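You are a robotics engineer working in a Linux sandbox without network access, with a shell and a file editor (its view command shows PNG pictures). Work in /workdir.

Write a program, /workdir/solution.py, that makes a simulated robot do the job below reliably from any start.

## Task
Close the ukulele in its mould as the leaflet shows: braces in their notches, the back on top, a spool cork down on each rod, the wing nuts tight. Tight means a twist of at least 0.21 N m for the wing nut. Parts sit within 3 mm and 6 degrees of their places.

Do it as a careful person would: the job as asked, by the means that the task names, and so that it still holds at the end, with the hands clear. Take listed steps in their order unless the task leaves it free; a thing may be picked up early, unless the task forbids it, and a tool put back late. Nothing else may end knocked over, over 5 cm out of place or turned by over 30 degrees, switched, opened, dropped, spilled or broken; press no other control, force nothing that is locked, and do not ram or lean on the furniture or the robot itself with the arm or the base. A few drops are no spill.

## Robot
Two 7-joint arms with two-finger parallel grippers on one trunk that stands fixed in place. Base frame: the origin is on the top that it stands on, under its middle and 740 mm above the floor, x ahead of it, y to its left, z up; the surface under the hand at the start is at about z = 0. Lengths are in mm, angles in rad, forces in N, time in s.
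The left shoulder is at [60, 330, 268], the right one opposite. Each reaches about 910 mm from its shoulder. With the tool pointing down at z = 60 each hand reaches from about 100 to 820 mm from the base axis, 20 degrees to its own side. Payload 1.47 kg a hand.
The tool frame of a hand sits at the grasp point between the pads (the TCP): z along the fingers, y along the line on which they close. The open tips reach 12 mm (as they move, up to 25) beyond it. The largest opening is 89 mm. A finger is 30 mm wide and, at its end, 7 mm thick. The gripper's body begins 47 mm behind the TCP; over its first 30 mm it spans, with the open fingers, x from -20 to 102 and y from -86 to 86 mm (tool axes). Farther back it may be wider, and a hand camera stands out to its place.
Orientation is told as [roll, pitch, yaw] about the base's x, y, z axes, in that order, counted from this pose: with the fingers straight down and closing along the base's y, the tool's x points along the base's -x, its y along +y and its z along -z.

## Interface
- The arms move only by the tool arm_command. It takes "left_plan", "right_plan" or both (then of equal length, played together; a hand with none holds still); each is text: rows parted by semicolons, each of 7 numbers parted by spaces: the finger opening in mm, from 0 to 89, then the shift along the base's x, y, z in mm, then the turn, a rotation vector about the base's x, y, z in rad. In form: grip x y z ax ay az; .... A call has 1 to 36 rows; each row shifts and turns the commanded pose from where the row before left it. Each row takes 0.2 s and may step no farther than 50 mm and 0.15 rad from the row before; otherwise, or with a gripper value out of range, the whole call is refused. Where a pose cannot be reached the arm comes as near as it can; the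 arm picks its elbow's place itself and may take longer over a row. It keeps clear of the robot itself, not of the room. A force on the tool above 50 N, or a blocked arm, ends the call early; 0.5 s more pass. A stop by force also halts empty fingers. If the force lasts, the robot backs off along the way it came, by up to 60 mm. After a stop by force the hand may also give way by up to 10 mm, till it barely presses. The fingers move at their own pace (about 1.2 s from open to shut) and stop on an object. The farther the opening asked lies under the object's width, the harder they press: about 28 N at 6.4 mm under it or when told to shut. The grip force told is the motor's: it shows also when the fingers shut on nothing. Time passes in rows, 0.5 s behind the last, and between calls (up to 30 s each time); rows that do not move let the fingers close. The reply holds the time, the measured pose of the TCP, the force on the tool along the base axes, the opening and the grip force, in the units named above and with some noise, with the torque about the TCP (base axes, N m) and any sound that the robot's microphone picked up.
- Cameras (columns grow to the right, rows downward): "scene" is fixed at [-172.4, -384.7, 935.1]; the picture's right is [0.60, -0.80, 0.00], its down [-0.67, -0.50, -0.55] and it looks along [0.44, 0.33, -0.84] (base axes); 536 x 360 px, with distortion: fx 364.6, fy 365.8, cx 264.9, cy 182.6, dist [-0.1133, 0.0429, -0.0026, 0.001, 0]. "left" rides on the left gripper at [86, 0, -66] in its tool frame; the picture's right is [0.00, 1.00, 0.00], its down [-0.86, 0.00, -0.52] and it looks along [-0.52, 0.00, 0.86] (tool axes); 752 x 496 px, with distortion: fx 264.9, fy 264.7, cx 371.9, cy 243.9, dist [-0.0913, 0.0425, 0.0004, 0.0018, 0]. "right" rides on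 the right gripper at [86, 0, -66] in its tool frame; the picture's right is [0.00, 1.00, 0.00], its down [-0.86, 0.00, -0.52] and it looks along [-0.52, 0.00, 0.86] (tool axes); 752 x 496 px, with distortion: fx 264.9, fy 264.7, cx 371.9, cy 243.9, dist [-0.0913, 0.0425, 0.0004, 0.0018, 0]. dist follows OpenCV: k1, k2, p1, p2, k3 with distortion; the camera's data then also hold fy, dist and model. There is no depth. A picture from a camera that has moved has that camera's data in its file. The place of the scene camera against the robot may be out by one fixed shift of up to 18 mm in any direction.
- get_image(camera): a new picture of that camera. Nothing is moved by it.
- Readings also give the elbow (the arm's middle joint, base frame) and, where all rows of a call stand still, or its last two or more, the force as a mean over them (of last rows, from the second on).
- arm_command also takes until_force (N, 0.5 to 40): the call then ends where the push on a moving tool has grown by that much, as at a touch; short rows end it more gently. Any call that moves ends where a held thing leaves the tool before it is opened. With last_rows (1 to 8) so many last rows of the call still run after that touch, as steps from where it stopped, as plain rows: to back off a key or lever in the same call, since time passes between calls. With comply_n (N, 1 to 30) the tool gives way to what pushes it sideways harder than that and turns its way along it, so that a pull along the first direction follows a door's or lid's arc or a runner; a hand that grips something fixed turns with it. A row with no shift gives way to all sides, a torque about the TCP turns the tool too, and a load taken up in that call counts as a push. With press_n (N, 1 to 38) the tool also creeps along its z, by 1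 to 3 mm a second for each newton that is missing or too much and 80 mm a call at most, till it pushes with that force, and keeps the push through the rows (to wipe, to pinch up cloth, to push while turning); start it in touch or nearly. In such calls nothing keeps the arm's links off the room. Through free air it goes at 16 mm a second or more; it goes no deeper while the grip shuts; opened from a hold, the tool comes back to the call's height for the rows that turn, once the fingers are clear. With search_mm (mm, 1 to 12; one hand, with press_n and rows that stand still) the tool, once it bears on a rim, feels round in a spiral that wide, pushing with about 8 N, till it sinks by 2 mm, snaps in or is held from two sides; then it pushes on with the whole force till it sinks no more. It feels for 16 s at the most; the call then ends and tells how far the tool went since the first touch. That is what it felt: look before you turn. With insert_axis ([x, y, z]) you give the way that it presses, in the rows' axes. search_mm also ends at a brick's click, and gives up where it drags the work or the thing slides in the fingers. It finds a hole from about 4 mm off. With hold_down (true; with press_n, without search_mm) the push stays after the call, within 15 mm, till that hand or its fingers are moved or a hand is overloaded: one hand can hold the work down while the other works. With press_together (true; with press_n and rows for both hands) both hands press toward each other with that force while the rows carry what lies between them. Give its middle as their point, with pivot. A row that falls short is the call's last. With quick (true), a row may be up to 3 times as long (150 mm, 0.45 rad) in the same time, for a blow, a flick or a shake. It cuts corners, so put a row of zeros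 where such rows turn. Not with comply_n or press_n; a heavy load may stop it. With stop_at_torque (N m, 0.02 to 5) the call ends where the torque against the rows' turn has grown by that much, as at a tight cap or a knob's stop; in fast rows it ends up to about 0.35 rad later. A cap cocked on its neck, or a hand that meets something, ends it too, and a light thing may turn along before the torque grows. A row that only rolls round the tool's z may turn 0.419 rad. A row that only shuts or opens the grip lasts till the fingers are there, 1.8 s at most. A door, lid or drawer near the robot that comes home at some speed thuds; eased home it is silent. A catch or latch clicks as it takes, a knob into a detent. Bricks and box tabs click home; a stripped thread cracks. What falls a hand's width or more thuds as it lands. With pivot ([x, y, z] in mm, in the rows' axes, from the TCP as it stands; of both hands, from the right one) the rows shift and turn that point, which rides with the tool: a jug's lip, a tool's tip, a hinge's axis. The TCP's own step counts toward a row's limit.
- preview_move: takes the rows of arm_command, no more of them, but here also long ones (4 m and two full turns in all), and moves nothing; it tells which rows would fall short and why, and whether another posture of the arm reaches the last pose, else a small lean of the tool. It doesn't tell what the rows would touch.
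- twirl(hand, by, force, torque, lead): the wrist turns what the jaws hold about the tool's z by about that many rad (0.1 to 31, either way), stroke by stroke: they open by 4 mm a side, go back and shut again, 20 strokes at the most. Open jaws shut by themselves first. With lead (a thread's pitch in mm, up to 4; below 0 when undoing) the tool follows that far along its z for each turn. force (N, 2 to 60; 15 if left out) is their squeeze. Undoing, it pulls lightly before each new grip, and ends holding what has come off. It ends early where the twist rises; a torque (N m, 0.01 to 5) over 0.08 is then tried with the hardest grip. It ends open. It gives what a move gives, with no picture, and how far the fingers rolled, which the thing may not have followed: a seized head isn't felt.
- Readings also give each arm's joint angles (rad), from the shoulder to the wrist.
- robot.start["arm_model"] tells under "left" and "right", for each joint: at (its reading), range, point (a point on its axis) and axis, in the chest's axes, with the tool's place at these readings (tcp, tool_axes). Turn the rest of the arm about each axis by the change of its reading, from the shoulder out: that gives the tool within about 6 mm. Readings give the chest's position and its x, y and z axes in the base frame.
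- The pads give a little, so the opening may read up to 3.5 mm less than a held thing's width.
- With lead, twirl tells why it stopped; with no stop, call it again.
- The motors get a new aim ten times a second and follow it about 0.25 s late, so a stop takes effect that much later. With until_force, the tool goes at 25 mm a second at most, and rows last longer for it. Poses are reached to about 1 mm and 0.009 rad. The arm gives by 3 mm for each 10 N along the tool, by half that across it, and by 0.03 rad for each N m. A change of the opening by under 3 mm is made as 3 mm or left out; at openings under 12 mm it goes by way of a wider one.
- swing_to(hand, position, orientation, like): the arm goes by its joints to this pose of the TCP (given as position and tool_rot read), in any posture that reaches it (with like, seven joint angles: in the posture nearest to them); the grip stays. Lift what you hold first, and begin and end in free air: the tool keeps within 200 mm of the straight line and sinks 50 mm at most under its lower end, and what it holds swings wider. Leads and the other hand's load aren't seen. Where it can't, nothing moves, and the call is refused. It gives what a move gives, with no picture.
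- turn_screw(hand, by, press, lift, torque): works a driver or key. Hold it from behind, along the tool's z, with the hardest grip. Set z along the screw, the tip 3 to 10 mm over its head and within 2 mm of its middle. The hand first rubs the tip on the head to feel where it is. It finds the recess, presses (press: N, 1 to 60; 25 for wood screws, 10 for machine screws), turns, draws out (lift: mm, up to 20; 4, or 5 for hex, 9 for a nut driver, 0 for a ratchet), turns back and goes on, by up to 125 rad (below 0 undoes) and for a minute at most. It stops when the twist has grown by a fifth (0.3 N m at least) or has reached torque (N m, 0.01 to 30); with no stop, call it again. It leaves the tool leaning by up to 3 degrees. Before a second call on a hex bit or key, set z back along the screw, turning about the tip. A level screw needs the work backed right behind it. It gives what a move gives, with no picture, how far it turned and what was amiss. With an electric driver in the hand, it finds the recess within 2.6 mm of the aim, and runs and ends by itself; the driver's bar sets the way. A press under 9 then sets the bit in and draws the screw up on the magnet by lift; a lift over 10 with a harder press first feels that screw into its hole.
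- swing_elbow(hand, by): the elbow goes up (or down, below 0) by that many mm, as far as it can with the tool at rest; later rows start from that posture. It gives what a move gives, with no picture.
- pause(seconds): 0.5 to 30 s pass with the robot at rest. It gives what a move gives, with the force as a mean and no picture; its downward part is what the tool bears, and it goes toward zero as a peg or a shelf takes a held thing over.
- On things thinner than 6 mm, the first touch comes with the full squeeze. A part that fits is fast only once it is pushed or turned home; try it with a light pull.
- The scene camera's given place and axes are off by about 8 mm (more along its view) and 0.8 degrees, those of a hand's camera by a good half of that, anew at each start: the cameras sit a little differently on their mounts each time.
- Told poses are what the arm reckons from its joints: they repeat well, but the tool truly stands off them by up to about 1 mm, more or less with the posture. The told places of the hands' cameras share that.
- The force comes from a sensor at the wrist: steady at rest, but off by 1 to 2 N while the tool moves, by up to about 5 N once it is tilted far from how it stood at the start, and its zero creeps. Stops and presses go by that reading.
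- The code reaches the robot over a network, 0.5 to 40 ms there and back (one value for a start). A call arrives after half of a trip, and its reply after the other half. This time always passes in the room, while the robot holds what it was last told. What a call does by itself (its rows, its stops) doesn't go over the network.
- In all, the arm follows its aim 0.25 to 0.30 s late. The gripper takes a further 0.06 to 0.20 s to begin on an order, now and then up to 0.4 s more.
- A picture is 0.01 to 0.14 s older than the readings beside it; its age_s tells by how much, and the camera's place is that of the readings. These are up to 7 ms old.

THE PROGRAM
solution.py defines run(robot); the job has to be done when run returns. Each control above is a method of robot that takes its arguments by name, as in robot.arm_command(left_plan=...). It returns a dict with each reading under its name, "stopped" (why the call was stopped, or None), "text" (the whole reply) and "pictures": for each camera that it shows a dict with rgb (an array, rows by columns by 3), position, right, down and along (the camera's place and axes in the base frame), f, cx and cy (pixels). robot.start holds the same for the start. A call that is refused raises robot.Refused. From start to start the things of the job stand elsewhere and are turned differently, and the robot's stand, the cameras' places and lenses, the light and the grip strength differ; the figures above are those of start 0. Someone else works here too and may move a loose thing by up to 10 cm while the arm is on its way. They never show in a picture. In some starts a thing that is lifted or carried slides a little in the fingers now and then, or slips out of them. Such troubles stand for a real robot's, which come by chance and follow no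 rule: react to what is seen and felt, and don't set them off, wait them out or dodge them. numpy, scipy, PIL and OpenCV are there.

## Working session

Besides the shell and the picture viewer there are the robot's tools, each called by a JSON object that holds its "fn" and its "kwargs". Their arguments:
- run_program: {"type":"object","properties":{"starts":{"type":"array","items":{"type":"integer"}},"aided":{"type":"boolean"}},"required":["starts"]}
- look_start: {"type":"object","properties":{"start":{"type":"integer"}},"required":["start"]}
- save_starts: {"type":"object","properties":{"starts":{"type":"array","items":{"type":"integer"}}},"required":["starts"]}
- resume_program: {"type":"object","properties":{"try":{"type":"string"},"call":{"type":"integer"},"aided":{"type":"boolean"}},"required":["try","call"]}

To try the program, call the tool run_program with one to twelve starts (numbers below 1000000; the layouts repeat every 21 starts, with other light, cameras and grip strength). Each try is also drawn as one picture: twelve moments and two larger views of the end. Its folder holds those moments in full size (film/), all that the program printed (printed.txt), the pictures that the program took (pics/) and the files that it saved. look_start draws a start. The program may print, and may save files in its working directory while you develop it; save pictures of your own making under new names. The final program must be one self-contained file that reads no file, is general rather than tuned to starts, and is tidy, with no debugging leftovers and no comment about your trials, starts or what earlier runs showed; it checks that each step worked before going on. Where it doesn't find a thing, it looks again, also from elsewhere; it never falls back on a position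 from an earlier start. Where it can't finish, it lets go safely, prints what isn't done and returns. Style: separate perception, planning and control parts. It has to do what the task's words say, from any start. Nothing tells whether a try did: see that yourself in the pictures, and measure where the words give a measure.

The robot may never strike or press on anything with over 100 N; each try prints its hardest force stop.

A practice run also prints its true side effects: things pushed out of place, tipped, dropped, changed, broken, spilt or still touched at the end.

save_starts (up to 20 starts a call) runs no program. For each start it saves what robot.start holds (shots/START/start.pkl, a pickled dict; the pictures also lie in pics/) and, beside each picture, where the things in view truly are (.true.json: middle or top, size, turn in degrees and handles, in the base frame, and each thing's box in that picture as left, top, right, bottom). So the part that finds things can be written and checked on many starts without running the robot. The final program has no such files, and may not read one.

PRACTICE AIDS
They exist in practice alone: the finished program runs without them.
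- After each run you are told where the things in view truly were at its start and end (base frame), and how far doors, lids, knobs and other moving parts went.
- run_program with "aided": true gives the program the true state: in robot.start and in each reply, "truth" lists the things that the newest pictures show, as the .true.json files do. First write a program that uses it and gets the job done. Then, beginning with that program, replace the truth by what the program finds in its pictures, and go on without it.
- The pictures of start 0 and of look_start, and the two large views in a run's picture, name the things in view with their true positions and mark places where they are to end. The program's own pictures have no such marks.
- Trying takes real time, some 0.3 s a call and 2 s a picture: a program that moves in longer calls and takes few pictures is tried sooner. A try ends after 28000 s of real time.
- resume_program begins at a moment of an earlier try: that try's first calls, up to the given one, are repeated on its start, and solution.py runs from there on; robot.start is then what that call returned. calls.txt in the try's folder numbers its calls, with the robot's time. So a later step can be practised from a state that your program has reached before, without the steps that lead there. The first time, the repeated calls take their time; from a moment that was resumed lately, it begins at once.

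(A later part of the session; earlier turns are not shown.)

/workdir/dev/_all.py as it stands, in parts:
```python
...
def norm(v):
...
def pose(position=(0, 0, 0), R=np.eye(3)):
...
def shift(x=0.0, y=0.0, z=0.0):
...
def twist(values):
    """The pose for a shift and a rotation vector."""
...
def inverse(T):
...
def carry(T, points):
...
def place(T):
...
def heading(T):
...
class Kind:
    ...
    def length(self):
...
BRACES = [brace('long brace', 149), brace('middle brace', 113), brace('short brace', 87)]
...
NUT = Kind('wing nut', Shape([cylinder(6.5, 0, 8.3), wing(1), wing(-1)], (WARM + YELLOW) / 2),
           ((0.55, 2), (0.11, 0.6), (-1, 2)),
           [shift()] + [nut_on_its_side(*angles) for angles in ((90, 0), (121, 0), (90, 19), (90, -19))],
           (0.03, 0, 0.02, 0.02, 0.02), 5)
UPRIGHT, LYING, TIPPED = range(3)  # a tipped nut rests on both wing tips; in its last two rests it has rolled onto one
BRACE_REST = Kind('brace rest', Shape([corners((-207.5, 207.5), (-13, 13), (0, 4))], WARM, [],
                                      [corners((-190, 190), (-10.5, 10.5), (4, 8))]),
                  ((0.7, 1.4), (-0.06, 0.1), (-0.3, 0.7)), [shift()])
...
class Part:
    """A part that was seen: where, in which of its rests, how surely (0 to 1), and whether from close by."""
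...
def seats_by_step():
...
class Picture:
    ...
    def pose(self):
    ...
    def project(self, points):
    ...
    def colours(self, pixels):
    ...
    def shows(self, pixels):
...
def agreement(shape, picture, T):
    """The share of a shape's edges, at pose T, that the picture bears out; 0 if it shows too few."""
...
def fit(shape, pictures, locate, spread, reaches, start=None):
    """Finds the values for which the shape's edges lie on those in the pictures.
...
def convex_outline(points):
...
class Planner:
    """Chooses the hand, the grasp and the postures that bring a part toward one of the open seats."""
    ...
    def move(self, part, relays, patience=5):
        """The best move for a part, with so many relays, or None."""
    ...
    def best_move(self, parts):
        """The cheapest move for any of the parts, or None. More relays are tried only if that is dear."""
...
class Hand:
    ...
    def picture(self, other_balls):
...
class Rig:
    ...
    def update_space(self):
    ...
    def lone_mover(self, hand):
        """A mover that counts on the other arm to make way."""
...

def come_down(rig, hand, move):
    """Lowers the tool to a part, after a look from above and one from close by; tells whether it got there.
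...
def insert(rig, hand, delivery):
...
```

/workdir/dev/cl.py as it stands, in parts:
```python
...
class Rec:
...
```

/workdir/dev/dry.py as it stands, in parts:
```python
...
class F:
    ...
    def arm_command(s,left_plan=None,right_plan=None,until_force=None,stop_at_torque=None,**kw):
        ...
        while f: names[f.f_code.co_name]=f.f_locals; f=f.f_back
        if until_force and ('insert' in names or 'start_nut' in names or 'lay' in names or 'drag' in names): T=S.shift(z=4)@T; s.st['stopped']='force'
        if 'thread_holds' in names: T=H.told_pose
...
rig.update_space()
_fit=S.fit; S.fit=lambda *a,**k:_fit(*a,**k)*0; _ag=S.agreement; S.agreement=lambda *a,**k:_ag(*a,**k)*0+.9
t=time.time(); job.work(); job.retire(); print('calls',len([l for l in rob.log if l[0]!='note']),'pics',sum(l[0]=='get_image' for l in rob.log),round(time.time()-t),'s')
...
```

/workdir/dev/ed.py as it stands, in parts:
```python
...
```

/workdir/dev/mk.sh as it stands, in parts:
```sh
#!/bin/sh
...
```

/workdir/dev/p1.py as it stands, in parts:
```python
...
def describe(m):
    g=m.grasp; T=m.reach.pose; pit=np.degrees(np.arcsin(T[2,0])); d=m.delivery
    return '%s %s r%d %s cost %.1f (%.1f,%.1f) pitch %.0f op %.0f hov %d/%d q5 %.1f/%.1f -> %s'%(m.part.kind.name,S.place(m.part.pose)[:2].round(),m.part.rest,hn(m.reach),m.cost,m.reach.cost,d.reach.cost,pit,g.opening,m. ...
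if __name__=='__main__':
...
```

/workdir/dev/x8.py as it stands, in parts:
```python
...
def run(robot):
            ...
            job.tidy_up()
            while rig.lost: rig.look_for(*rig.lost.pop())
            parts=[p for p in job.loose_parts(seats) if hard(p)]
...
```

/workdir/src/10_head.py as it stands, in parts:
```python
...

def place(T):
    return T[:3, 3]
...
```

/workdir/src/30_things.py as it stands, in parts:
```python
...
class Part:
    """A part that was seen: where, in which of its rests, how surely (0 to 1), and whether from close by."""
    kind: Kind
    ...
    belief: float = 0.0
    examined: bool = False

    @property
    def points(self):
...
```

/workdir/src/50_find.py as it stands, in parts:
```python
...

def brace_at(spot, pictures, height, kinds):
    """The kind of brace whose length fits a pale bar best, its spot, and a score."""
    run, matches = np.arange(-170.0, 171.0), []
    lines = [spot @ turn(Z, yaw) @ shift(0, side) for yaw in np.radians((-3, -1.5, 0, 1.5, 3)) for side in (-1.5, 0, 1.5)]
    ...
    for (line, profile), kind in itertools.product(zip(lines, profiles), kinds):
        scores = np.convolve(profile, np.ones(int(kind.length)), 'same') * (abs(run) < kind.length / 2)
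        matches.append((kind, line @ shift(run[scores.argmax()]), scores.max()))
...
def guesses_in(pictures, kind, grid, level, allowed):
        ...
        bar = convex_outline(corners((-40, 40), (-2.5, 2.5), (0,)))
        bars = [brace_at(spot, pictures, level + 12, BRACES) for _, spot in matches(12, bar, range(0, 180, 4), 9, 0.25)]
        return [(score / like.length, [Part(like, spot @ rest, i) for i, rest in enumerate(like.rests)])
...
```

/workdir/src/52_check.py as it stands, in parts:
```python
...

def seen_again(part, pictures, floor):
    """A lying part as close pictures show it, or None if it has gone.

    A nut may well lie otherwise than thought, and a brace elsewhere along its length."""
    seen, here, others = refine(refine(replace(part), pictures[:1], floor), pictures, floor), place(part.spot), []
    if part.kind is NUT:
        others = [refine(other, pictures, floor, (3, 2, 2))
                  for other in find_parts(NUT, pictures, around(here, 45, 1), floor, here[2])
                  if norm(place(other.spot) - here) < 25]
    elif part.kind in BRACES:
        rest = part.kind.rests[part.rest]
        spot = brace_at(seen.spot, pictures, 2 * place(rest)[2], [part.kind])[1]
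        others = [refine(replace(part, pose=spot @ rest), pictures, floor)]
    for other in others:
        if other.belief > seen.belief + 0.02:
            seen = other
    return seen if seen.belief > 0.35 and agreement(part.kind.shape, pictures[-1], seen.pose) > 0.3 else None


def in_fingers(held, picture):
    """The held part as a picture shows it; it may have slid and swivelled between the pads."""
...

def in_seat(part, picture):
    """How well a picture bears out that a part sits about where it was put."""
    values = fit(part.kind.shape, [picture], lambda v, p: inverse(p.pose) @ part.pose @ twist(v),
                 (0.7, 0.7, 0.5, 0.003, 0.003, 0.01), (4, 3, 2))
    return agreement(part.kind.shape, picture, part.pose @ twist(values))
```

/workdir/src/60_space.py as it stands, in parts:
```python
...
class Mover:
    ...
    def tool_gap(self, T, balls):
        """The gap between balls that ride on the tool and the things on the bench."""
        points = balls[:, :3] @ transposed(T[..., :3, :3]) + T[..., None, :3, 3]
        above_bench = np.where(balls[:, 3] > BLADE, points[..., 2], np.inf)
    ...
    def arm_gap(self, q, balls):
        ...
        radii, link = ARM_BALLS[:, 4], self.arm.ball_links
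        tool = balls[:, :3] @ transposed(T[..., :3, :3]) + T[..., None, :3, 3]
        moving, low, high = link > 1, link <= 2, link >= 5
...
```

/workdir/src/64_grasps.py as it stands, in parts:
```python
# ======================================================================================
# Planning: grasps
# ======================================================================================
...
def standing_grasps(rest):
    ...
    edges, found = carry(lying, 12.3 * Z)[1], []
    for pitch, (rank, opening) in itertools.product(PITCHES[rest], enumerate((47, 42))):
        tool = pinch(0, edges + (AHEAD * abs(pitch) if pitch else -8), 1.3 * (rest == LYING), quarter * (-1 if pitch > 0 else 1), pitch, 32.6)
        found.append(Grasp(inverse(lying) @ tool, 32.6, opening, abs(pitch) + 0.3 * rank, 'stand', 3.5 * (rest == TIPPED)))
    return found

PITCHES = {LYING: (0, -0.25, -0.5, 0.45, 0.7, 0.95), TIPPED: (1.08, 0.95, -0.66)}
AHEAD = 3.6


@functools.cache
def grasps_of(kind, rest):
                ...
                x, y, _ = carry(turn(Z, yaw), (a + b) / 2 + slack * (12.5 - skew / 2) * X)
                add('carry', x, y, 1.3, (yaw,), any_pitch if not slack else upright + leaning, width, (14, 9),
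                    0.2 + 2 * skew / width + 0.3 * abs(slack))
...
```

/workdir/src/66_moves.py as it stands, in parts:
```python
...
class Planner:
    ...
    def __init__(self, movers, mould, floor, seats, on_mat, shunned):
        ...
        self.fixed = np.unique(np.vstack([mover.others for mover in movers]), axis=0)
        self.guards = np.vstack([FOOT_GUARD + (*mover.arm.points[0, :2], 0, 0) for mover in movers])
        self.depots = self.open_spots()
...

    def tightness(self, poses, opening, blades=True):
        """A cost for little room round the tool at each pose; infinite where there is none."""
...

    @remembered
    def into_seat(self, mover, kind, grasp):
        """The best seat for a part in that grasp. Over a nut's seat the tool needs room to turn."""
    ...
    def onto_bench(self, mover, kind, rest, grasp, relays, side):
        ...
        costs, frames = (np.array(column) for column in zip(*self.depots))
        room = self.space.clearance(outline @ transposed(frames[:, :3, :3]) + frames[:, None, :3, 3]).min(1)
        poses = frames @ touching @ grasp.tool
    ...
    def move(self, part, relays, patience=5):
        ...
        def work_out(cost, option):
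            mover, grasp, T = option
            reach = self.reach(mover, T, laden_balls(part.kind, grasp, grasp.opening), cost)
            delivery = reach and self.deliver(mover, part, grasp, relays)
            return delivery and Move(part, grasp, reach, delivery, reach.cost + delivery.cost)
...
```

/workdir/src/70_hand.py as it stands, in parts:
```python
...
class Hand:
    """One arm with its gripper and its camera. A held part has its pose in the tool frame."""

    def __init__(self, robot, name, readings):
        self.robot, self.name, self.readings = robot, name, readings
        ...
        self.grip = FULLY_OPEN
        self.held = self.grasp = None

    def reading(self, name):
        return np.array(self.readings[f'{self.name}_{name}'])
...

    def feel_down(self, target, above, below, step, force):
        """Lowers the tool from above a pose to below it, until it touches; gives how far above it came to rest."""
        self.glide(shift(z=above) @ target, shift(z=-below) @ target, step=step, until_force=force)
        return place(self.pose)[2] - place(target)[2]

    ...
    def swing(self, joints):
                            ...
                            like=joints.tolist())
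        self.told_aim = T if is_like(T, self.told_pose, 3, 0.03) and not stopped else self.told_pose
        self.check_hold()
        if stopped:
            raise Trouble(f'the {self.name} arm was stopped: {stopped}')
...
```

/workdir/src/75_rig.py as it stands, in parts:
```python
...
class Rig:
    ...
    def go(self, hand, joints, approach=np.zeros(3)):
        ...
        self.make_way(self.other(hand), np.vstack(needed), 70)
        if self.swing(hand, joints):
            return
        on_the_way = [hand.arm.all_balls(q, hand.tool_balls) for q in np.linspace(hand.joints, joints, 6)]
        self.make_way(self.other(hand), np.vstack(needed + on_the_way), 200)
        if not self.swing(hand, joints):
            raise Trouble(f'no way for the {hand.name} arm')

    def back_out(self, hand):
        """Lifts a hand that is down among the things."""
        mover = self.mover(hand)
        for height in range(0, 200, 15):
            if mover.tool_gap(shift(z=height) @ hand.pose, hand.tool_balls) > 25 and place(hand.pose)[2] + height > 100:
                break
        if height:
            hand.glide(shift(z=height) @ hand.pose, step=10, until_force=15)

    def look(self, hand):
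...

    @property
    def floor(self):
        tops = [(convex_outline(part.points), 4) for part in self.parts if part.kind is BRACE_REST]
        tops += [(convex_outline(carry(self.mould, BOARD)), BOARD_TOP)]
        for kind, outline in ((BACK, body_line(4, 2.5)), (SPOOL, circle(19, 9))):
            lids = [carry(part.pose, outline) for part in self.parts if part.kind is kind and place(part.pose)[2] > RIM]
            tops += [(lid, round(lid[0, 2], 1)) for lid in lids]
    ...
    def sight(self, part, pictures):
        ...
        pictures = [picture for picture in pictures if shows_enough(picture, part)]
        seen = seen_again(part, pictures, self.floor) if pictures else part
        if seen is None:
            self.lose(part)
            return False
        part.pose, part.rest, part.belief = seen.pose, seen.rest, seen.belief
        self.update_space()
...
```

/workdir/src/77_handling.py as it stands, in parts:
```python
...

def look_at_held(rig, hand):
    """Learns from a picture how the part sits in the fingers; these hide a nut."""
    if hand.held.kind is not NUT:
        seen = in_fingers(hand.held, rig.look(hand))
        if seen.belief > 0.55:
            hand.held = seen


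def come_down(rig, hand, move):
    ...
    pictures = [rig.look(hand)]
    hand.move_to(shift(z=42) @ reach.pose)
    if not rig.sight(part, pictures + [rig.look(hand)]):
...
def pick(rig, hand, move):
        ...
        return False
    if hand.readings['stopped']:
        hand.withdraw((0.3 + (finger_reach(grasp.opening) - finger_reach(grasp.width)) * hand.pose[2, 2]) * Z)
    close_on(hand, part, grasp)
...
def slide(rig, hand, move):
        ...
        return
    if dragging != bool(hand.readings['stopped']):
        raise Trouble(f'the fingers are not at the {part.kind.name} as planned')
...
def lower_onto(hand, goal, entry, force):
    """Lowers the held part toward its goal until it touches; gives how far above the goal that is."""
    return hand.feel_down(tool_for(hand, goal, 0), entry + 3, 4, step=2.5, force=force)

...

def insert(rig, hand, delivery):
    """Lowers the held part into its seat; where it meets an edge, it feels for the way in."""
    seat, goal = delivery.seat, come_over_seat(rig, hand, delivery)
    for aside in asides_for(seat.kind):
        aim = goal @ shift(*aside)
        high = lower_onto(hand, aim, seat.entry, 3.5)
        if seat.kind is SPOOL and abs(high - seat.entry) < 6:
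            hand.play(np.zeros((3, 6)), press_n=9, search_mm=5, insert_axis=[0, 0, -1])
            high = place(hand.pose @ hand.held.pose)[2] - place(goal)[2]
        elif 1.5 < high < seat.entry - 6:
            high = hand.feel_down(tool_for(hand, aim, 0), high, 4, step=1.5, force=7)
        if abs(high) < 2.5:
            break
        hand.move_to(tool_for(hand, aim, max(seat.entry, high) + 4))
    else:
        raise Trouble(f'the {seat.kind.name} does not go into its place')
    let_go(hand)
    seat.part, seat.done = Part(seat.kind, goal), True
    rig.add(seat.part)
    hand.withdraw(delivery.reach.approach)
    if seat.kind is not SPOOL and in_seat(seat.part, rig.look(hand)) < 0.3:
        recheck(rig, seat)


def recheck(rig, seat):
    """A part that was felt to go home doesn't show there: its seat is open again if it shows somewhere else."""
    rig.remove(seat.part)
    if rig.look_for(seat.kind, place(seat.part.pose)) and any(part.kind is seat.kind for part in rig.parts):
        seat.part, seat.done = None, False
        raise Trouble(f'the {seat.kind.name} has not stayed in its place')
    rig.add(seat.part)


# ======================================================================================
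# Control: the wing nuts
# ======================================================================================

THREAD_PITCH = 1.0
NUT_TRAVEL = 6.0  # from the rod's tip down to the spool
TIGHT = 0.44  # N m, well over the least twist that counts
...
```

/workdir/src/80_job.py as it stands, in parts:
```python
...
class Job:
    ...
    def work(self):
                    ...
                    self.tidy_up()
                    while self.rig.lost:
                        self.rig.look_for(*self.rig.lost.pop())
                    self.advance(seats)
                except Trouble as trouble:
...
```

```bash
cd /workdir && export OMP_NUM_THREADS=1 OPENBLAS_NUM_THREADS=1 && cat > dev/sa1.py <<'E'
import sys; sys.path.insert(0,'dev')
from cl import *
from dataclasses import replace
import collections
B=collections.defaultdict(list); bel=[]
for run in sys.argv[1:]:
    R=[r for r in recs(run,['come_down','pick']) if r.part and not r.held and r.part.kind in S.BRACES]
    for a,b in zip(R,R[1:]):
        if a.move is not b.move or not b.truth: continue
        c=[t for t in b.truth if t['name']==b.part.kind.name]
        if not c: continue
        c=np.array(c[0]['centre']); P=[a.pic(),b.pic()]; sn=b.snap
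        tops=[(S.convex_outline(S.carry(T,S.BRACE_REST.points)),4) for k,T,_,_ in sn['parts'] if k=='brace rest']+[(S.convex_outline(S.carry(sn['mould'],S.BOARD)),14)]; F=S.Floor(tops)
        ax=b.part.pose[:3,0]; e0=(S.place(b.part.pose)-c)@ax; s=''
        for d in (0,5,-5,12,-12,30,-30,60,-60):
            p=replace(b.part,pose=b.part.pose@S.shift(d)); q=S.seen_again(p,[x for x in P if S.shows_enough(x,p)] or P,F)
            e=None if q is None else (S.place(q.pose)-c)@ax
            B[d].append('lost' if e is None else 'ok' if abs(e)<2 else 'BAD')
            if d==0: bel.append(q.belief if q else 0)
            if e is None and d==0 or e is not None and abs(e)>2: s+=' %d>%s'%(d,'lost' if e is None else '%.0f(%.2f)'%(e,q.belief))
        if s: print(run[2:],int(b.t),b.part.kind.name[:5],b.part.rest,'e0 %.0f b%.2f'%(e0,bel[-1]),s,flush=True)
print({d:dict(collections.Counter(v)) for d,v in B.items()}); print(np.percentile(bel,[0,5,10,25,50]).round(2))
E
python3 -W ignore dev/sa1.py 019_start60 019_start61 019_start74 019_start75 019_start76 019_start78 019_start79 > /tmp/a.txt & python3 -W ignore dev/sa1.py 017_start44 017_start45 017_start47 017_start49 017_start50 017_start51 017_start52 024_start60; wait; cat /tmp/a.txt
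```

```text
7_start44 167 long  0 e0 -1 b0.83  -12>-7(0.84)
7_start44 199 short 0 e0 0 b0.85  60>21(0.60) -60>-7(0.70)
7_start45 192 short 0 e0 0 b0.89  60>9(0.77) -60>-14(0.72)
7_start45 198 short 0 e0 -0 b0.90  60>3(0.83) -60>-17(0.68)
7_start47 173 short 0 e0 2 b0.90  60>24(0.72) -60>-19(0.64)
7_start47 196 middl 0 e0 -2 b0.92  0>-3(0.92) 5>-3(0.92) -5>-3(0.92) 12>-3(0.92) -12>-4(0.89) 30>-3(0.92) -30>-3(0.92) 60>-3(0.92) -60>-3(0.92)
7_start49 200 short 0 e0 1 b0.89  -60>-14(0.68)
7_start49 242 short 0 e0 -0 b0.91  12>12(0.78) 60>9(0.79) -60>-18(0.60)
7_start50 139 short 0 e0 -0 b0.92  60>17(0.72) -60>-10(0.78)
7_start50 170 long  0 e0 28 b0.00  0>lost
7_start50 223 long  0 e0 -0 b0.84  -60>-53(0.83)
7_start51 218 short 0 e0 -1 b0.90  60>4(0.77) -60>-10(0.77)
7_start52 164 long  0 e0 -0 b0.75  12>3(0.74) -12>-12(0.79)
7_start52 191 short 0 e0 -0 b0.88  60>17(0.65)
4_start60 183 long  0 e0 0 b0.82  60>32(0.60)
4_start60 191 long  0 e0 -0 b0.82  60>27(0.66)
{0: {'ok': 30, 'BAD': 1, 'lost': 1}, 5: {'ok': 30, 'BAD': 1, 'lost': 1}, -5: {'ok': 30, 'BAD': 1, 'lost': 1}, 12: {'ok': 28, 'BAD': 3, 'lost': 1}, -12: {'BAD': 3, 'ok': 28, 'lost': 1}, 30: {'ok': 30, 'BAD': 1, 'lost': 1}, -30: {'ok': 30, 'BAD': 1, 'lost': 1}, 60: {'ok': 20, 'BAD': 11, 'lost': 1}, -60: {'ok': 21, 'BAD': 10, 'lost': 1}}
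[0.   0.71 0.75 0.83 0.89]
9_start60 181 short 0 e0 1 b0.84  60>18(0.65) -60>-9(0.67)
9_start60 210 long  0 e0 0 b0.87  12>12(0.85) 30>29(0.86) 60>58(0.86)
9_start60 232 long  0 e0 135 b0.56  0>58(0.56) 5>58(0.55) -5>50(0.59) 12>73(0.47) -12>39(0.64)
9_start60 260 long  0 e0 0 b0.84  -12>-5(0.75) -60>-64(0.75)
9_start60 280 long  0 e0 87 b0.86  5>3(0.83) 12>19(0.73) 30>32(0.66) 60>66(0.51)
9_start60 285 long  0 e0 79 b0.97  5>4(0.82) 12>20(0.72) 30>34(0.65) 60>64(0.52)
9_start61 186 short 0 e0 0 b0.91  -60>-14(0.72)
9_start61 295 middl 1 e0 -42 b0.00  0>lost
9_start74 195 short 0 e0 -0 b0.95  -60>-14(0.70)
9_start75 212 short 0 e0 0 b0.86  60>7(0.81) -60>-17(0.65)
9_start75 230 short 0 e0 0 b0.97  -60>-10(0.76)
9_start76 157 short 0 e0 -0 b0.87  60>15(0.68)
9_start78 206 short 0 e0 0 b0.94  60>4(0.86) -60>-16(0.72)
9_start79 169 long  0 e0 -20 b0.00  0>lost
9_start79 226 short 0 e0 -0 b0.82  60>8(0.77) -60>-17(0.64)
{0: {'ok': 28, 'BAD': 1, 'lost': 2}, 5: {'ok': 26, 'BAD': 3, 'lost': 2}, -5: {'ok': 28, 'BAD': 1, 'lost': 2}, 12: {'ok': 25, 'BAD': 4, 'lost': 2}, -12: {'ok': 27, 'BAD': 2, 'lost': 2}, 30: {'ok': 26, 'BAD': 3, 'lost': 2}, -30: {'ok': 28, 'lost': 3}, 60: {'ok': 20, 'BAD': 8, 'lost': 3}, -60: {'ok': 20, 'BAD': 8, 'lost': 3}}
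[0.   0.28 0.56 0.82 0.87]
```

```bash
cd /workdir && cat > /tmp/e3.py <<'E'
import sys; sys.path.insert(0,'dev')
from ed import *
sub('src/50_find.py','def brace_at(spot, pictures, height, kinds):\n    """The kind of brace whose length fits a pale bar best, its spot, and a score."""',
 'def brace_at(spot, pictures, height, kinds, lengths):\n    """The kind of brace that fits a pale bar best, its spot (at most so many lengths away), and a score."""')
sub('src/50_find.py',"(abs(run) < kind.length / 2)","(abs(run) < lengths * kind.length)")
sub('src/50_find.py','level + 12, BRACES) for','level + 12, BRACES, 0.5) for')
sub('src/50_find.py',"np.arange(-170.0, 171.0)","np.arange(-200.0, 201.0)")
between('src/52_check.py','def seen_again','def in_fingers','''def seen_again(part, pictures, floor):
    """A lying part as close pictures show it, or None if it has gone.

    A nut may well lie otherwise than thought, and a brace elsewhere along its length."""
    seen, here, least = refine(refine(replace(part), pictures[:1], floor), pictures, floor), place(part.spot), 0.35
    if part.kind is NUT:
        for other in find_parts(NUT, pictures, around(here, 45, 1), floor, here[2]):
            refine(other, pictures, floor, (3, 2, 2))
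            if norm(place(other.spot) - here) < 25 and other.belief > seen.belief + 0.02:
                seen = other
    elif part.kind in BRACES:
        rest, least = part.kind.rests[part.rest], 0.6
        spot = brace_at(seen.spot, pictures, 2 * place(rest)[2], [part.kind], 0.8)[1]
        other = refine(replace(part, pose=spot @ rest), pictures, floor)
        if other.belief > seen.belief - 0.03:
            seen = other
    return seen if seen.belief > least and agreement(part.kind.shape, pictures[-1], seen.pose) > 0.3 else None


''')
between('src/52_check.py','def in_seat',None,'''def in_seat(part, picture):
    """Whether a picture bears out that a part sits about where it was put. A notch that is left empty shows dark."""
    values = fit(part.kind.shape, [picture], lambda v, p: inverse(p.pose) @ part.pose @ twist(v),
                 (0.7, 0.7, 0.5, 0.003, 0.003, 0.01), (4, 3, 2))
    T = part.pose @ twist(values)
    if part.kind not in BRACES:
        return agreement(part.kind.shape, picture, T) > 0.5
    top = np.linspace(-X, X, 60) * (part.kind.length / 2 - 4) + 6.5 * Z
    pixels = picture.project(carry(T, top))
    light = picture.colours(pixels)[:, 1]
    return picture.shows(pixels).all() and light.min() > np.median(light) - 0.6 and agreement(part.kind.shape, picture, T) > 0.3


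''')
E
python3 /tmp/e3.py; export OMP_NUM_THREADS=1 OPENBLAS_NUM_THREADS=1; cat > dev/is3.py <<'E'
import sys; sys.path.insert(0,'dev')
from cl import *
s=''
for run in sys.argv[1:]:
    s+=' '+run[-2:]+':'
    for r in recs(run,['insert']):
        k=[k for k in S.BRACES if r.move and r.move['what'].startswith(k.name)]
        if not k or r.goal is None: continue
        k=k[0]; p=r.pic(); px=p.project(S.carry(r.goal,np.linspace(-S.X,S.X,60)*(k.length/2-4)+6.5*S.Z)); g=p.colours(px)[:,1]
        s+=' %s%.2f'%('' if S.in_seat(S.Part(k,r.goal),p) else 'NO',g.min()-np.median(g))
print(s)
E
python3 -W ignore dev/sa1.py 019_start60 019_start61 019_start74 019_start75 019_start76 019_start78 019_start79 > /tmp/a.txt & python3 -W ignore dev/sa1.py 017_start44 017_start45 017_start47 017_start49 017_start50 017_start51 017_start52 024_start60; wait; cat /tmp/a.txt; python3 dev/is3.py 024_start41 019_start60 019_start61 019_start64 019_start74 019_start75 019_start76 019_start78 019_start79 019_start80 017_start43 017_start44 017_start45 017_start46 017_start47 017_start49 017_start50 017_start51 017_start52
```

```text
7_start44 199 short 0 e0 0 b0.85  60>-7(0.72)
7_start47 196 middl 0 e0 -2 b0.92  0>-3(0.92) 5>-3(0.92) -5>-3(0.92) 12>-3(0.92) -12>-3(0.88) 30>-3(0.92) -30>-3(0.92) 60>-3(0.92) -60>-3(0.92)
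7_start50 170 long  0 e0 28 b0.00  0>lost
7_start52 164 long  0 e0 -0 b0.75  -12>-12(0.79)
4_start60 191 long  0 e0 -0 b0.82  60>27(0.66)
{0: {'ok': 30, 'BAD': 1, 'lost': 1}, 5: {'ok': 30, 'BAD': 1, 'lost': 1}, -5: {'ok': 30, 'BAD': 1, 'lost': 1}, 12: {'ok': 30, 'BAD': 1, 'lost': 1}, -12: {'ok': 29, 'BAD': 2, 'lost': 1}, 30: {'ok': 30, 'BAD': 1, 'lost': 1}, -30: {'ok': 30, 'BAD': 1, 'lost': 1}, 60: {'ok': 27, 'BAD': 3, 'lost': 2}, -60: {'ok': 30, 'BAD': 1, 'lost': 1}}
[0.   0.72 0.75 0.83 0.89]
9_start60 232 long  0 e0 135 b0.83  0>3(0.83) 5>10(0.78) 12>30(0.68) 30>43(0.62)
9_start60 280 long  0 e0 87 b0.86  60>24(0.70)
9_start60 285 long  0 e0 79 b0.97  60>19(0.73)
9_start61 295 middl 1 e0 -42 b0.00  0>lost
9_start74 164 long  0 e0 -0 b0.00  0>lost
9_start79 169 long  0 e0 -20 b0.00  0>lost
9_start79 226 short 0 e0 -0 b0.82  -60>-3(0.78)
{0: {'ok': 27, 'BAD': 1, 'lost': 3}, 5: {'ok': 27, 'BAD': 1, 'lost': 3}, -5: {'ok': 28, 'lost': 3}, 12: {'ok': 27, 'BAD': 1, 'lost': 3}, -12: {'ok': 29, 'lost': 2}, 30: {'ok': 27, 'BAD': 1, 'lost': 3}, -30: {'ok': 28, 'lost': 3}, 60: {'ok': 26, 'lost': 3, 'BAD': 2}, -60: {'ok': 26, 'lost': 4, 'BAD': 1}}
[0.   0.   0.7  0.83 0.87]
 41: NO-1.74 60: -0.04 -0.12 NO-1.57 61: -0.17 -0.18 -0.13 64: -0.08 -0.04 74: -0.07 -0.14 -0.06 75: -0.15 -0.11 -0.14 76: -0.14 -0.07 -0.06 78: -0.09 -0.15 -0.25 79: -0.14 -0.04 -0.07 80: NO-1.66 43: -0.03 -0.09 44: -0.22 -0.05 -0.06 45: -0.06 -0.08 -0.20 46: -0.22 -0.07 47: -0.23 -0.17 -0.05 49: -0.04 -0.05 -0.13 50: -0.11 -0.06 -0.06 51: -0.05 -0.12 -0.12 52: -0.13 -0.18 -0.19
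```

```bash
cd /workdir && cat > /tmp/e4.py <<'E'
import sys; sys.path.insert(0,'dev')
from ed import *
# ---- planner
sub('src/66_moves.py',"self.guards = np.vstack([FOOT_GUARD + (*mover.arm.points[0, :2], 0, 0) for mover in movers])",
 "self.guards = np.array([(*mover.arm.points[0, :2] + (x, 0), *size) for mover in movers for x, *size in FOOT_GUARD])")
between('src/66_moves.py','    def tightness(','    @remembered\n    def into_seat','''    def guard_gap(self, poses):
        """The gap between the tool, at each pose, and the guards round the arms' feet."""
        points = carry_each(poses, SWEPT_TOOL[:, :3])[..., None, :]
        radius, low, high = self.guards[:, 2:].T
        out = norm(points[..., :2] - self.guards[:, :2]) - radius
        over = np.maximum(points[..., 2] - high, low - points[..., 2])
        return (np.hypot(out.clip(0), over.clip(0)) + np.maximum(out, over).clip(max=0) - SWEPT_TOOL[:, 3:]).min((1, 2))

    def tightness(self, poses, opening, blades=True):
        """A cost for little room round the tool at each pose; infinite where there is none."""
        balls, gap = tool_balls(opening), self.movers[0].tool_gap
        body = balls[balls[:, 3] > BLADE]
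        to_robot = ball_gaps(carry_each(poses, body[:, :3]), body[:, 3], self.fixed[:, :3], self.fixed[:, 3])
        tips = gap(poses, balls[balls[:, 3] <= BLADE]) if blades else 5
        return (np.interp(np.minimum(gap(poses, body), to_robot - 6), (-2, 6, 25), (5, 1.5, 0), left=np.inf)
                + np.interp(tips, (0.3, 1.5, 4), (2, 0.7, 0), left=np.inf)
                + np.interp(self.guard_gap(poses), (-4, 7, 16), (7, 1.5, 0), left=np.inf))

    def distrust(self, mover, poses):
        """A cost for each pose that is like one at which this arm has failed before."""
        cost = np.zeros(len(poses))
        for tried in self.shunned:
            near = norm(poses[:, :3, 3] - place(tried.pose)) < 30
            squared_angle = 3 - (poses[:, :3, :3] * tried.pose[:3, :3]).sum((1, 2))
            cost += (tried.arm is mover.arm) * near * (0.3 + 2.5 * np.exp(-squared_angle / 0.1))
        return cost

    def way_in(self, T, opening):
        """The direction from which the tool best comes to a pose, and what that adds to the cost.

        It comes from above, or beside an arm's foot aslant, along the pads."""
        ways = []
        for slant in (0, 0.4, -0.4, 0.8, -0.8):
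            way = spin(T[:3, 1], slant) @ Z
            costs = self.tightness(np.array([shift(*far * way) @ T for far in (0, 12, 25, 40, 60, 80, 105, 130)]), opening)
            ways.append((costs.max() - costs[0] + abs(slant), way))
            if ways[0][0] < 0.4:
                break
        return min(ways, key=lambda way: way[0])

    def reach(self, mover, T, balls, cost, roll=0.0, way=Z):
        """The best way for an arm to come to a pose along a straight line, or None."""
        hovers = np.array([90, 130, 180, 240, 300] if way[2] > 0.99 else [90, 130])
        gaps = np.minimum(mover.tool_gap(np.array([shift(*far * way) @ T for far in hovers]), balls), 26)
        for hover in sorted({hovers[gaps.argmax()], hovers[0]}, reverse=True):
            path = [shift(*far * way) @ T for far in np.linspace(hover, 0, 2 + hover // 60)]
            postures, costs = mover.postures(path, balls[:len(OPEN_TOOL)], roll)
            if len(costs):
                costs = costs + 0.05 * mover.travel(mover.joints, postures) + (26 - gaps[hovers == hover][0]) / 10
                return Reach(mover.arm, T, hover * way, postures[costs.argmin()], cost + costs.min())
        return None

''')
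sub('src/66_moves.py',"""            reach = self.reach(mover, T, laden_balls(part.kind, grasp, grasp.opening), cost)
            delivery = reach and""","""            detour, way = self.way_in(T, grasp.opening)
            balls = laden_balls(part.kind, grasp, grasp.opening)
            reach = self.reach(mover, T, balls, cost + detour, way=way) if np.isfinite(detour) else None
            delivery = reach and""")
sub('src/66_moves.py',"self.space.clearance(outline @ transposed(frames[:, :3, :3]) + frames[:, None, :3, 3])","self.space.clearance(carry_each(frames, outline))")
sub('src/10_head.py','def place(T):','''def carry_each(poses, points):
    return points @ transposed(poses[..., :3, :3]) + poses[..., None, :3, 3]


def place(T):''')
sub('src/60_space.py',"points = balls[:, :3] @ transposed(T[..., :3, :3]) + T[..., None, :3, 3]","points = carry_each(T, balls[:, :3])")
sub('src/60_space.py',"tool = balls[:, :3] @ transposed(T[..., :3, :3]) + T[..., None, :3, 3]","tool = carry_each(T, balls[:, :3])")
# ---- grasps tidy
sub('src/64_grasps.py',"""PITCHES = {LYING: (0, -0.25, -0.5, 0.45, 0.7, 0.95), TIPPED: (1.08, 0.95, -0.66)}
AHEAD = 3.6


""","")
sub('src/64_grasps.py',"""    for pitch, (rank, opening) in itertools.product(PITCHES[rest], enumerate((47, 42))):
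        tool = pinch(0, edges + (AHEAD * abs(pitch) if pitch else -8), 1.3 * (rest == LYING), quarter * (-1 if pitch > 0 else 1), pitch, 32.6)
""","""    pitches = (0, -0.25, -0.5, 0.45, 0.7, 0.95) if rest == LYING else (1.08, 0.95, -0.66)
    for pitch, (rank, opening) in itertools.product(pitches, enumerate((47, 42))):
        y = edges + (3.6 * abs(pitch) if pitch else -8)
        tool = pinch(0, y, 1.3 * (rest == LYING), -quarter if pitch > 0 else quarter, pitch, 32.6)
""")
# ---- hand
sub('src/70_hand.py','"""One arm with its gripper and its camera. A held part has its pose in the tool frame."""',
 '"""One arm with its gripper and its camera.\n\n    A held part has its pose in the tool frame. Up is the way out of the place where the tool is at work."""')
sub('src/70_hand.py',"        self.held = self.grasp = None\n","        self.held = self.grasp = None\n        self.up = Z\n")
sub('src/70_hand.py',"""    def feel_down(self, target, above, below, step, force):""","""    def over(self, target, height):
        return shift(*height * self.up) @ target

    def feel_down(self, target, above, below, step, force):""")
sub('src/70_hand.py',"""        self.glide(shift(z=above) @ target, shift(z=-below) @ target, step=step, until_force=force)
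        return place(self.pose)[2] - place(target)[2]""","""        self.glide(self.over(target, above), self.over(target, -below), step=step, until_force=force)
        return (place(self.pose) - place(target)) @ self.up""")
sub('src/70_hand.py',"""        self.told_aim = T if is_like(T, self.told_pose, 3, 0.03) and not stopped else self.told_pose
""","""        self.told_aim = T if is_like(T, self.told_pose, 3, 0.03) and not stopped else self.told_pose
        self.up = Z
""")
sub('src/70_hand.py',"""    @property
    def tool_balls(self):""","""    @property
    def touched(self):
        return bool(self.readings['stopped'])

    @property
    def tool_balls(self):""")
# ---- rig
sub('src/75_rig.py',"""        if self.swing(hand, joints):
            return
        on_the_way = [hand.arm.all_balls(q, hand.tool_balls) for q in np.linspace(hand.joints, joints, 6)]
        self.make_way(self.other(hand), np.vstack(needed + on_the_way), 200)
        if not self.swing(hand, joints):
            raise Trouble(f'no way for the {hand.name} arm')
""","""        if not self.swing(hand, joints):
            on_the_way = [hand.arm.all_balls(q, hand.tool_balls) for q in np.linspace(hand.joints, joints, 6)]
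            self.make_way(self.other(hand), np.vstack(needed + on_the_way), 200)
            if not self.swing(hand, joints):
                raise Trouble(f'no way for the {hand.name} arm')
        hand.up = unit(approach) if approach.any() else Z
""")
sub('src/75_rig.py',"""            if mover.tool_gap(shift(z=height) @ hand.pose, hand.tool_balls) > 25 and place(hand.pose)[2] + height > 100:
                break
        if height:
            hand.glide(shift(z=height) @ hand.pose, step=10, until_force=15)
""","""            T = hand.over(hand.pose, height)
            if mover.tool_gap(T, hand.tool_balls) > 25 and place(T)[2] > 100 * hand.up[2]:
                break
        if height:
            hand.glide(T, step=10, until_force=15)
""")
sub('src/75_rig.py',"""        seen = seen_again(part, pictures, self.floor) if pictures else part
        if seen is None:
""","""        seen = seen_again(part, pictures, self.floor) if pictures else part
        if seen is None and part.hard_to_see:
            seen, part.hard_to_see = part, False
        if seen is None:
""")
sub('src/75_rig.py',"""    @property
    def work_area(self):""","""    def find_lost_parts(self):
        """One that is found just where it was missed is only hard to see from close by."""
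        while self.lost:
            kind, near = self.lost.pop()
            if self.look_for(kind, near):
                self.parts[-1].hard_to_see = norm(place(self.parts[-1].spot) - near) < 5

    @property
    def work_area(self):""")
sub('src/30_things.py','''    """A part that was seen: where, in which of its rests, how surely (0 to 1), and whether from close by."""''',
 '''    """A part that was seen: where, in which of its rests, how surely (0 to 1), and how a look from close by went."""''')
sub('src/30_things.py',"    examined: bool = False\n","    examined: bool = False\n    hard_to_see: bool = False\n")
sub('src/80_job.py',"""                    while self.rig.lost:
                        self.rig.look_for(*self.rig.lost.pop())
""","""                    self.rig.find_lost_parts()
""")
# ---- handling
sub('src/77_handling.py','''    """Learns from a picture how the part sits in the fingers; these hide a nut."""
    if hand.held.kind is not NUT:
        seen = in_fingers(hand.held, rig.look(hand))
        if seen.belief > 0.55:
            hand.held = seen
''','''    """Learns from a picture how the part sits in the fingers, which hide a nut; gives how sure that is."""
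    if hand.held.kind is NUT:
        return 0.0
    seen = in_fingers(hand.held, rig.look(hand))
    if seen.belief > 0.55:
        hand.held = seen
    return seen.belief
''')
sub('src/77_handling.py',"hand.move_to(shift(z=42) @ reach.pose)","hand.move_to(hand.over(reach.pose, 42))")
sub('src/77_handling.py',"    if hand.readings['stopped']:\n        hand.withdraw((0.3","    if hand.touched:\n        hand.withdraw((0.3")
sub('src/77_handling.py',"dragging != bool(hand.readings['stopped'])","dragging != hand.touched")
sub('src/77_handling.py',"""    look_at_held(rig, hand)
    return True
""","""    if look_at_held(rig, hand) < 0.4 and part.kind in BRACES and grasp.use == 'seat' and move.delivery.seat:
        raise Trouble(f'the {part.kind.name} does not sit in the fingers as planned')
    return True
""".replace(" and grasp.use == 'seat'",""))
between('src/77_handling.py','def insert(','# ======================================================================================\n# Control: the wing nuts','''def insert(rig, hand, delivery):
    """Lowers the held part into its seat; where it meets an edge, it feels for the way in."""
    seat, goal = delivery.seat, come_over_seat(rig, hand, delivery)
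    for aside in asides_for(seat.kind):
        aim = goal @ shift(*aside)
        high = lower_onto(hand, aim, seat.entry, 3.5)
        if not hand.touched:
            raise Trouble(f'the {seat.kind.name} meets nothing at its place')
        if seat.kind is SPOOL and abs(high - seat.entry) < 6:
            hand.play(np.zeros((3, 6)), press_n=9, search_mm=5, insert_axis=[0, 0, -1])
            high = place(hand.pose @ hand.held.pose)[2] - place(goal)[2]
        elif 1.5 < high < seat.entry - 6:
            high = hand.feel_down(tool_for(hand, aim, 0), high, 5, step=1.5, force=7)
            if not hand.touched:
                raise Trouble(f'the {seat.kind.name} gives way in the fingers')
        if abs(high) < 2.5:
            break
        hand.move_to(tool_for(hand, aim, max(seat.entry, high) + 4))
    else:
        raise Trouble(f'the {seat.kind.name} does not go into its place')
    let_go(hand)
    part = Part(seat.kind, goal)
    rig.add(part)
    hand.withdraw(delivery.reach.approach)
    if seat.kind is not SPOOL and not shows_in_seat(rig, hand, part):
        rig.lose(part)
        raise Trouble(f'the {seat.kind.name} has not stayed in its place')
    seat.part, seat.done = part, True


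def shows_in_seat(rig, hand, part):
    """Checks a part that was felt to go home, from where the hand is and if need be from other sides."""
    if in_seat(part, rig.look(hand)):
        return True
    views = (rig.view([hand], place(part.pose), place(part.pose) + (0, aside, 190), aside / 30) for aside in (-45, 45))
    return any(view is not None and in_seat(part, view) for view in views)


''')
sub('src/77_handling.py',"return hand.feel_down(tool_for(hand, goal, 0), entry + 3, 4, step=2.5, force=force)","return hand.feel_down(tool_for(hand, goal, 0), entry + 3, 5, step=2.5, force=force)")
sub('dev/dry.py',"'drag' in names","'slide' in names and names['slide'].get('dragging',names['slide']['move'].grasp.sink>0) and 'come_down' in names")
sub('dev/dry.py',"S.agreement=lambda *a,**k:_ag(*a,**k)*0+.9","S.agreement=lambda *a,**k:_ag(*a,**k)*0+.9; _is=S.in_seat; S.in_seat=lambda *a:_is(*a) or True; _sa=S.seen_again; S.seen_again=lambda p,*a:(_sa(p,*a),p)[1]")
sub('dev/dry.py',"T=S.shift(z=4)@T;","T=S.shift(z=4.5)@T;")
sub('dev/x8.py',"while rig.lost: rig.look_for(*rig.lost.pop())","rig.find_lost_parts()")
sub('dev/p1.py',"m.reach.approach[2],d.reach.approach[2]","S.norm(m.reach.approach)+1000*round(np.degrees(np.arccos(S.unit(m.reach.approach)[2]))),d.reach.approach[2]")
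E
python3 /tmp/e4.py && sh dev/mk.sh dev/x4.py && export OMP_NUM_THREADS=1 OPENBLAS_NUM_THREADS=1 && (python3 dev/p1.py 5 22 27 38 > /tmp/a.txt 2>&1 & python3 dev/p1.py 5 35 39 41; wait; cat /tmp/a.txt) | cut -c1-200
```

```text
  File "/tmp/e4.py", line 139
    def work_area(self):""","""    def find_lost_parts(self):
                            ^^^^^^^^^^^^^^^^^^^^^^^^^^^^^^^^^
SyntaxError: invalid syntax. Perhaps you forgot a comma?
```

```bash
cd /workdir && python3 - <<'E'
s=open('/tmp/e4.py').read()
a='''    def work_area(self):""","""    def find_lost_parts(self):'''
s=s.replace(a,"""    def work_area(self):\"\"\",'''    def find_lost_parts(self):""")
b='''near) < 5

    @property
    def work_area(self):""")'''
assert b in s
s=s.replace(b,"near) < 5\n\n    @property\n    def work_area(self):''')")
open('/tmp/e4.py','w').write(s)
E
python3 /tmp/e4.py && sh dev/mk.sh dev/x4.py && export OMP_NUM_THREADS=1 OPENBLAS_NUM_THREADS=1 && (python3 dev/p1.py 5 22 27 38 > /tmp/a.txt 2>&1 & python3 dev/p1.py 5 35 39 41; wait; cat /tmp/a.txt) | cut -c1-200
```

```text
35 short brace [229. 684.] r1 L cost 12.4 (2.5,2.7) pitch -9 op 22 hov 90/0 q5 0.0/0.9 -> PASS short brace [220.   0.] r0 R cost 7.3 (2.5,1.6) pitch 0 op 30 hov 45080/90 q5 0.7/0.1 -> RELAY [127.  50.
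35 wing nut [491. 488.] r1 L cost 17.0 (5.9,1.3) pitch 9 op 47 hov 130/90 q5 -0.0/0.0 -> RELAY [391. 243.] t 2
35 wing nut [130. 379.] r1 L cost 22.1 (9.1,4.6) pitch 46 op 46 hov 23130/90 q5 -0.2/1.1 -> RELAY [ 84. 720.] t 1
35 moves 23 relays 3 swings 72 time 22
39 long brace [237.  61.] r0 R cost 12.5 (0.9,0.9) pitch 0 op 0 hov 90/90 q5 0.1/0.1 -> SLIDE sink0 [-86.5   7.   27.3] [236. 261.] t 1
39 moves 21 relays 2 swings 73 time 20
41 wing nut [474.   3.] r1 L cost 17.7 (5.3,2.5) pitch -0 op 47 hov 180/90 q5 -0.0/-0.4 -> RELAY [351. 310.] t 2
41 moves 20 relays 1 swings 77 time 22
22 long brace [240.  25.] r0 R cost 11.1 (0.8,0.8) pitch 0 op 0 hov 90/90 q5 -0.0/-0.0 -> SLIDE sink0 [-86.5  13.   27.3] [241. 225.] t 1
22 moves 23 relays 4 swings 86 time 23
27 wing nut [ 539. -236.] r1 R cost 10.7 (5.2,3.1) pitch -0 op 42 hov 130/90 q5 0.0/0.0 -> up [ 287. -190.] t 1
27 wing nut [ 177. -328.] r1 L cost 21.2 (9.7,1.4) pitch -17 op 45 hov 90/90 q5 0.3/-0.2 -> RELAY [400. 310.] t 1
27 NO MOVE [('wing nut', array([494., 112.]), 1)] 0
27 moves 21 relays 3 swings 70 time 24
38 long brace [ 33. 431.] r0 L cost 10.9 (6.2,2.0) pitch 46 op 24 hov 90/90 q5 0.0/-1.0 -> RELAY [ 78. 789.] t 1
38 wing nut [405. 289.] r2 R cost 9.8 (3.2,5.0) pitch 54 op 47 hov 90/90 q5 -1.1/-0.9 -> up [518. 239.] t 1
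38 moves 22 relays 3 swings 86 time 28
```

```bash
cd /workdir && cat > dev/p7.py <<'E'
"""p7.py N x y: options for the part nearest to x,y (moved there)"""
import sys; sys.path.insert(0,'dev')
from p1 import *
rob,rig=state(int(sys.argv[1])); xy=np.array([float(v) for v in sys.argv[2:4]])
p=min(rig.parts,key=lambda p:S.norm(S.place(p.pose)[:2]-xy)); print(p.kind.name,S.place(p.pose).round(),p.rest,round(np.degrees(S.heading(p.spot))))
p.pose=S.shift(*(xy-S.place(p.pose)[:2]))@p.pose
if p.kind is S.NUT: rig.parts=[q for q in rig.parts if q.kind in(S.NUT,S.BRACE_REST)]
rig.update_space(); seats=[s for st in S.seats_by_step() for s in st]; shun=[]
for k in range(int(sys.argv[4]) if len(sys.argv)>4 else 4):
    PL=S.Planner([rig.lone_mover(h) for h in rig.hands],rig.mould,rig.floor,seats,rig.on_mat,shun); m=PL.best_move([p])
    if not m: print('none'); break
    print(describe(m)[:120],'yaw %.2f guard %.1f path %.1f'%(S.heading(m.reach.pose@S.POINTING_DOWN),PL.guard_gap(m.reach.pose[None])[0],PL.guard_gap(np.array([S.shift(*f*m.reach.approach)@m.reach.pose for f in np.linspace(0,1,10)])).min())); shun.append(m.reach)
E
export OMP_NUM_THREADS=1 OPENBLAS_NUM_THREADS=1; python3 dev/p7.py 27 494 112 1; python3 dev/p7.py 27 169 -326 3; python3 dev/p7.py 35 138 384 3;  python3 dev/p7.py 35 130 379 2; python3 - <<'E'
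import json,glob
for n in (6,14,27,35):
    try:
        for f in glob.glob(f'/workdir/shots/{n}/pics/*scene.true.json')+glob.glob(f'/workdir/shots/{n}/*scene.true.json'):
            t=json.load(open(f)); t=t['things'] if isinstance(t,dict) else t
            print(n,[(x['centre'][:2],x.get('yaw')) for x in t if 'nut' in x['name']])
    except Exception as e: print(e)
E
```

```text
wing nut [494. 112.   6.] 1 -154
wing nut [494. 112.] r1 L cost 16.9 (6.0,0.7) pitch -0 op 35 hov 90/90 q5 -0.1/0.0 -> RELAY [400. 310.] yaw -0.25 guard 293.8 path 293.8
wing nut [ 177. -328.    7.] 1 -98
none
wing nut [130. 379.   6.] 1 123
wing nut [138. 384.] r1 L cost 12.3 (7.2,2.7) pitch 40 op 47 hov 23090/90 q5 -0.4/1.0 -> up [547. 160.] yaw 0.58 guard 13.3 path 12.5
wing nut [138. 384.] r1 L cost 15.1 (10.0,2.7) pitch 40 op 47 hov 23090/90 q5 -0.4/1.0 -> up [547. 160.] yaw 0.58 guard 13.3 path 12.5
wing nut [138. 384.] r1 L cost 17.9 (12.8,2.7) pitch 40 op 47 hov 23090/90 q5 -0.4/1.0 -> up [547. 160.] yaw 0.58 guard 13.3 path 12.5
wing nut [130. 379.   6.] 1 123
wing nut [130. 379.] r1 L cost 20.0 (7.6,4.3) pitch 46 op 46 hov 23090/90 q5 -0.3/0.7 -> RELAY [ 73. 626.] yaw 0.93 guard 8.7 path 6.8
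wing nut [130. 379.] r1 L cost 22.4 (9.6,4.8) pitch 46 op 47 hov 23090/90 q5 -0.3/0.5 -> RELAY [ 83. 586.] yaw 0.75 guard 9.2 path 7.8
6 [([548.0, -236.0], 80.0), ([169.0, -326.0], -98.0), ([491.0, 122.0], -154.0), ([242.0, -270.0], 45.0), ([199.0, -198.0], -86.0)]
14 [([288.0, 318.0], 45.0), ([245.0, 224.0], -30.0), ([409.0, 286.0], 21.0), ([484.0, 490.0], -101.0), ([138.0, 384.0], 125.0)]
```

```bash
cd /workdir && export OMP_NUM_THREADS=1 OPENBLAS_NUM_THREADS=1 && sed -i "s/add('carry', x, y, 1.3, (yaw,), any_pitch if not slack else upright + leaning,/add('carry', x, y, 1.3, (yaw,), upright + leaning if slack else any_pitch + (-0.7, 1.05),/" src/64_grasps.py && (python3 dev/p1.py 6.5 22 23 24 25 26 27 28 29 30 31 > /tmp/a.txt 2>&1 & python3 dev/p1.py 6.5 32 33 34 35 36 37 38 39 40 41 42; wait; cat /tmp/a.txt) | grep -v "moves\|PASS" | cut -c1-150
```

```text
35 wing nut [130. 379.] r1 L cost 22.1 (9.1,4.6) pitch 46 op 46 hov 23130/90 q5 -0.2/1.1 -> RELAY [ 84. 720.] t 1
36 wing nut [ 618. -260.] r1 R cost 21.7 (9.4,1.5) pitch -17 op 42 hov 300/90 q5 0.3/0.2 -> RELAY [ 396. -259.] t 1
39 long brace [237.  61.] r0 R cost 12.5 (0.9,0.9) pitch 0 op 0 hov 90/90 q5 0.1/0.1 -> SLIDE sink0 [-86.5   7.   27.3] [236. 261.] t 1
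40 middle brace [169. 108.] r1 R cost 19.3 (0.5,0.5) pitch 0 op 0 hov 90/90 q5 -0.0/-0.0 -> SLIDE sink0 [68.5 22.7 -7. ] [167.  48.] t 4
22 long brace [240.  25.] r0 R cost 11.1 (0.8,0.8) pitch 0 op 0 hov 90/90 q5 -0.0/-0.0 -> SLIDE sink0 [-86.5  13.   27.3] [241. 225.] t 1
23 wing nut [477. -40.] r1 R cost 18.8 (7.2,1.3) pitch 9 op 45 hov 130/90 q5 0.1/0.3 -> RELAY [ 391. -206.] t 2
23 NO MOVE [] 0
26 wing nut [88. 94.] r1 R cost 12.1 (7.0,3.1) pitch 26 op 42 hov 90/90 q5 -0.8/-1.1 -> up [436.  90.] t 1
26 wing nut [480. 262.] r1 L cost 19.4 (7.3,1.1) pitch -0 op 42 hov 130/90 q5 0.6/0.2 -> RELAY [289.  90.] t 1
27 wing nut [ 177. -328.] r1 L cost 21.2 (9.7,1.4) pitch -17 op 45 hov 90/90 q5 0.3/-0.2 -> RELAY [400. 310.] t 1
27 NO MOVE [('wing nut', array([494., 112.]), 1)] 0
29 spool [ 177. -310.] r0 L cost 7.9 (7.2,0.7) pitch -17 op 55 hov 90/90 q5 0.3/-0.1 -> seat t 1
29 wing nut [ 650. -211.] r1 R cost 11.2 (6.7,1.9) pitch 40 op 42 hov 300/90 q5 0.4/-0.6 -> up [ 548. -280.] t 1
29 wing nut [ 390. -263.] r1 R cost 11.5 (7.0,1.3) pitch 54 op 42 hov 130/90 q5 -0.3/-0.1 -> up [ 548. -280.] t 1
```

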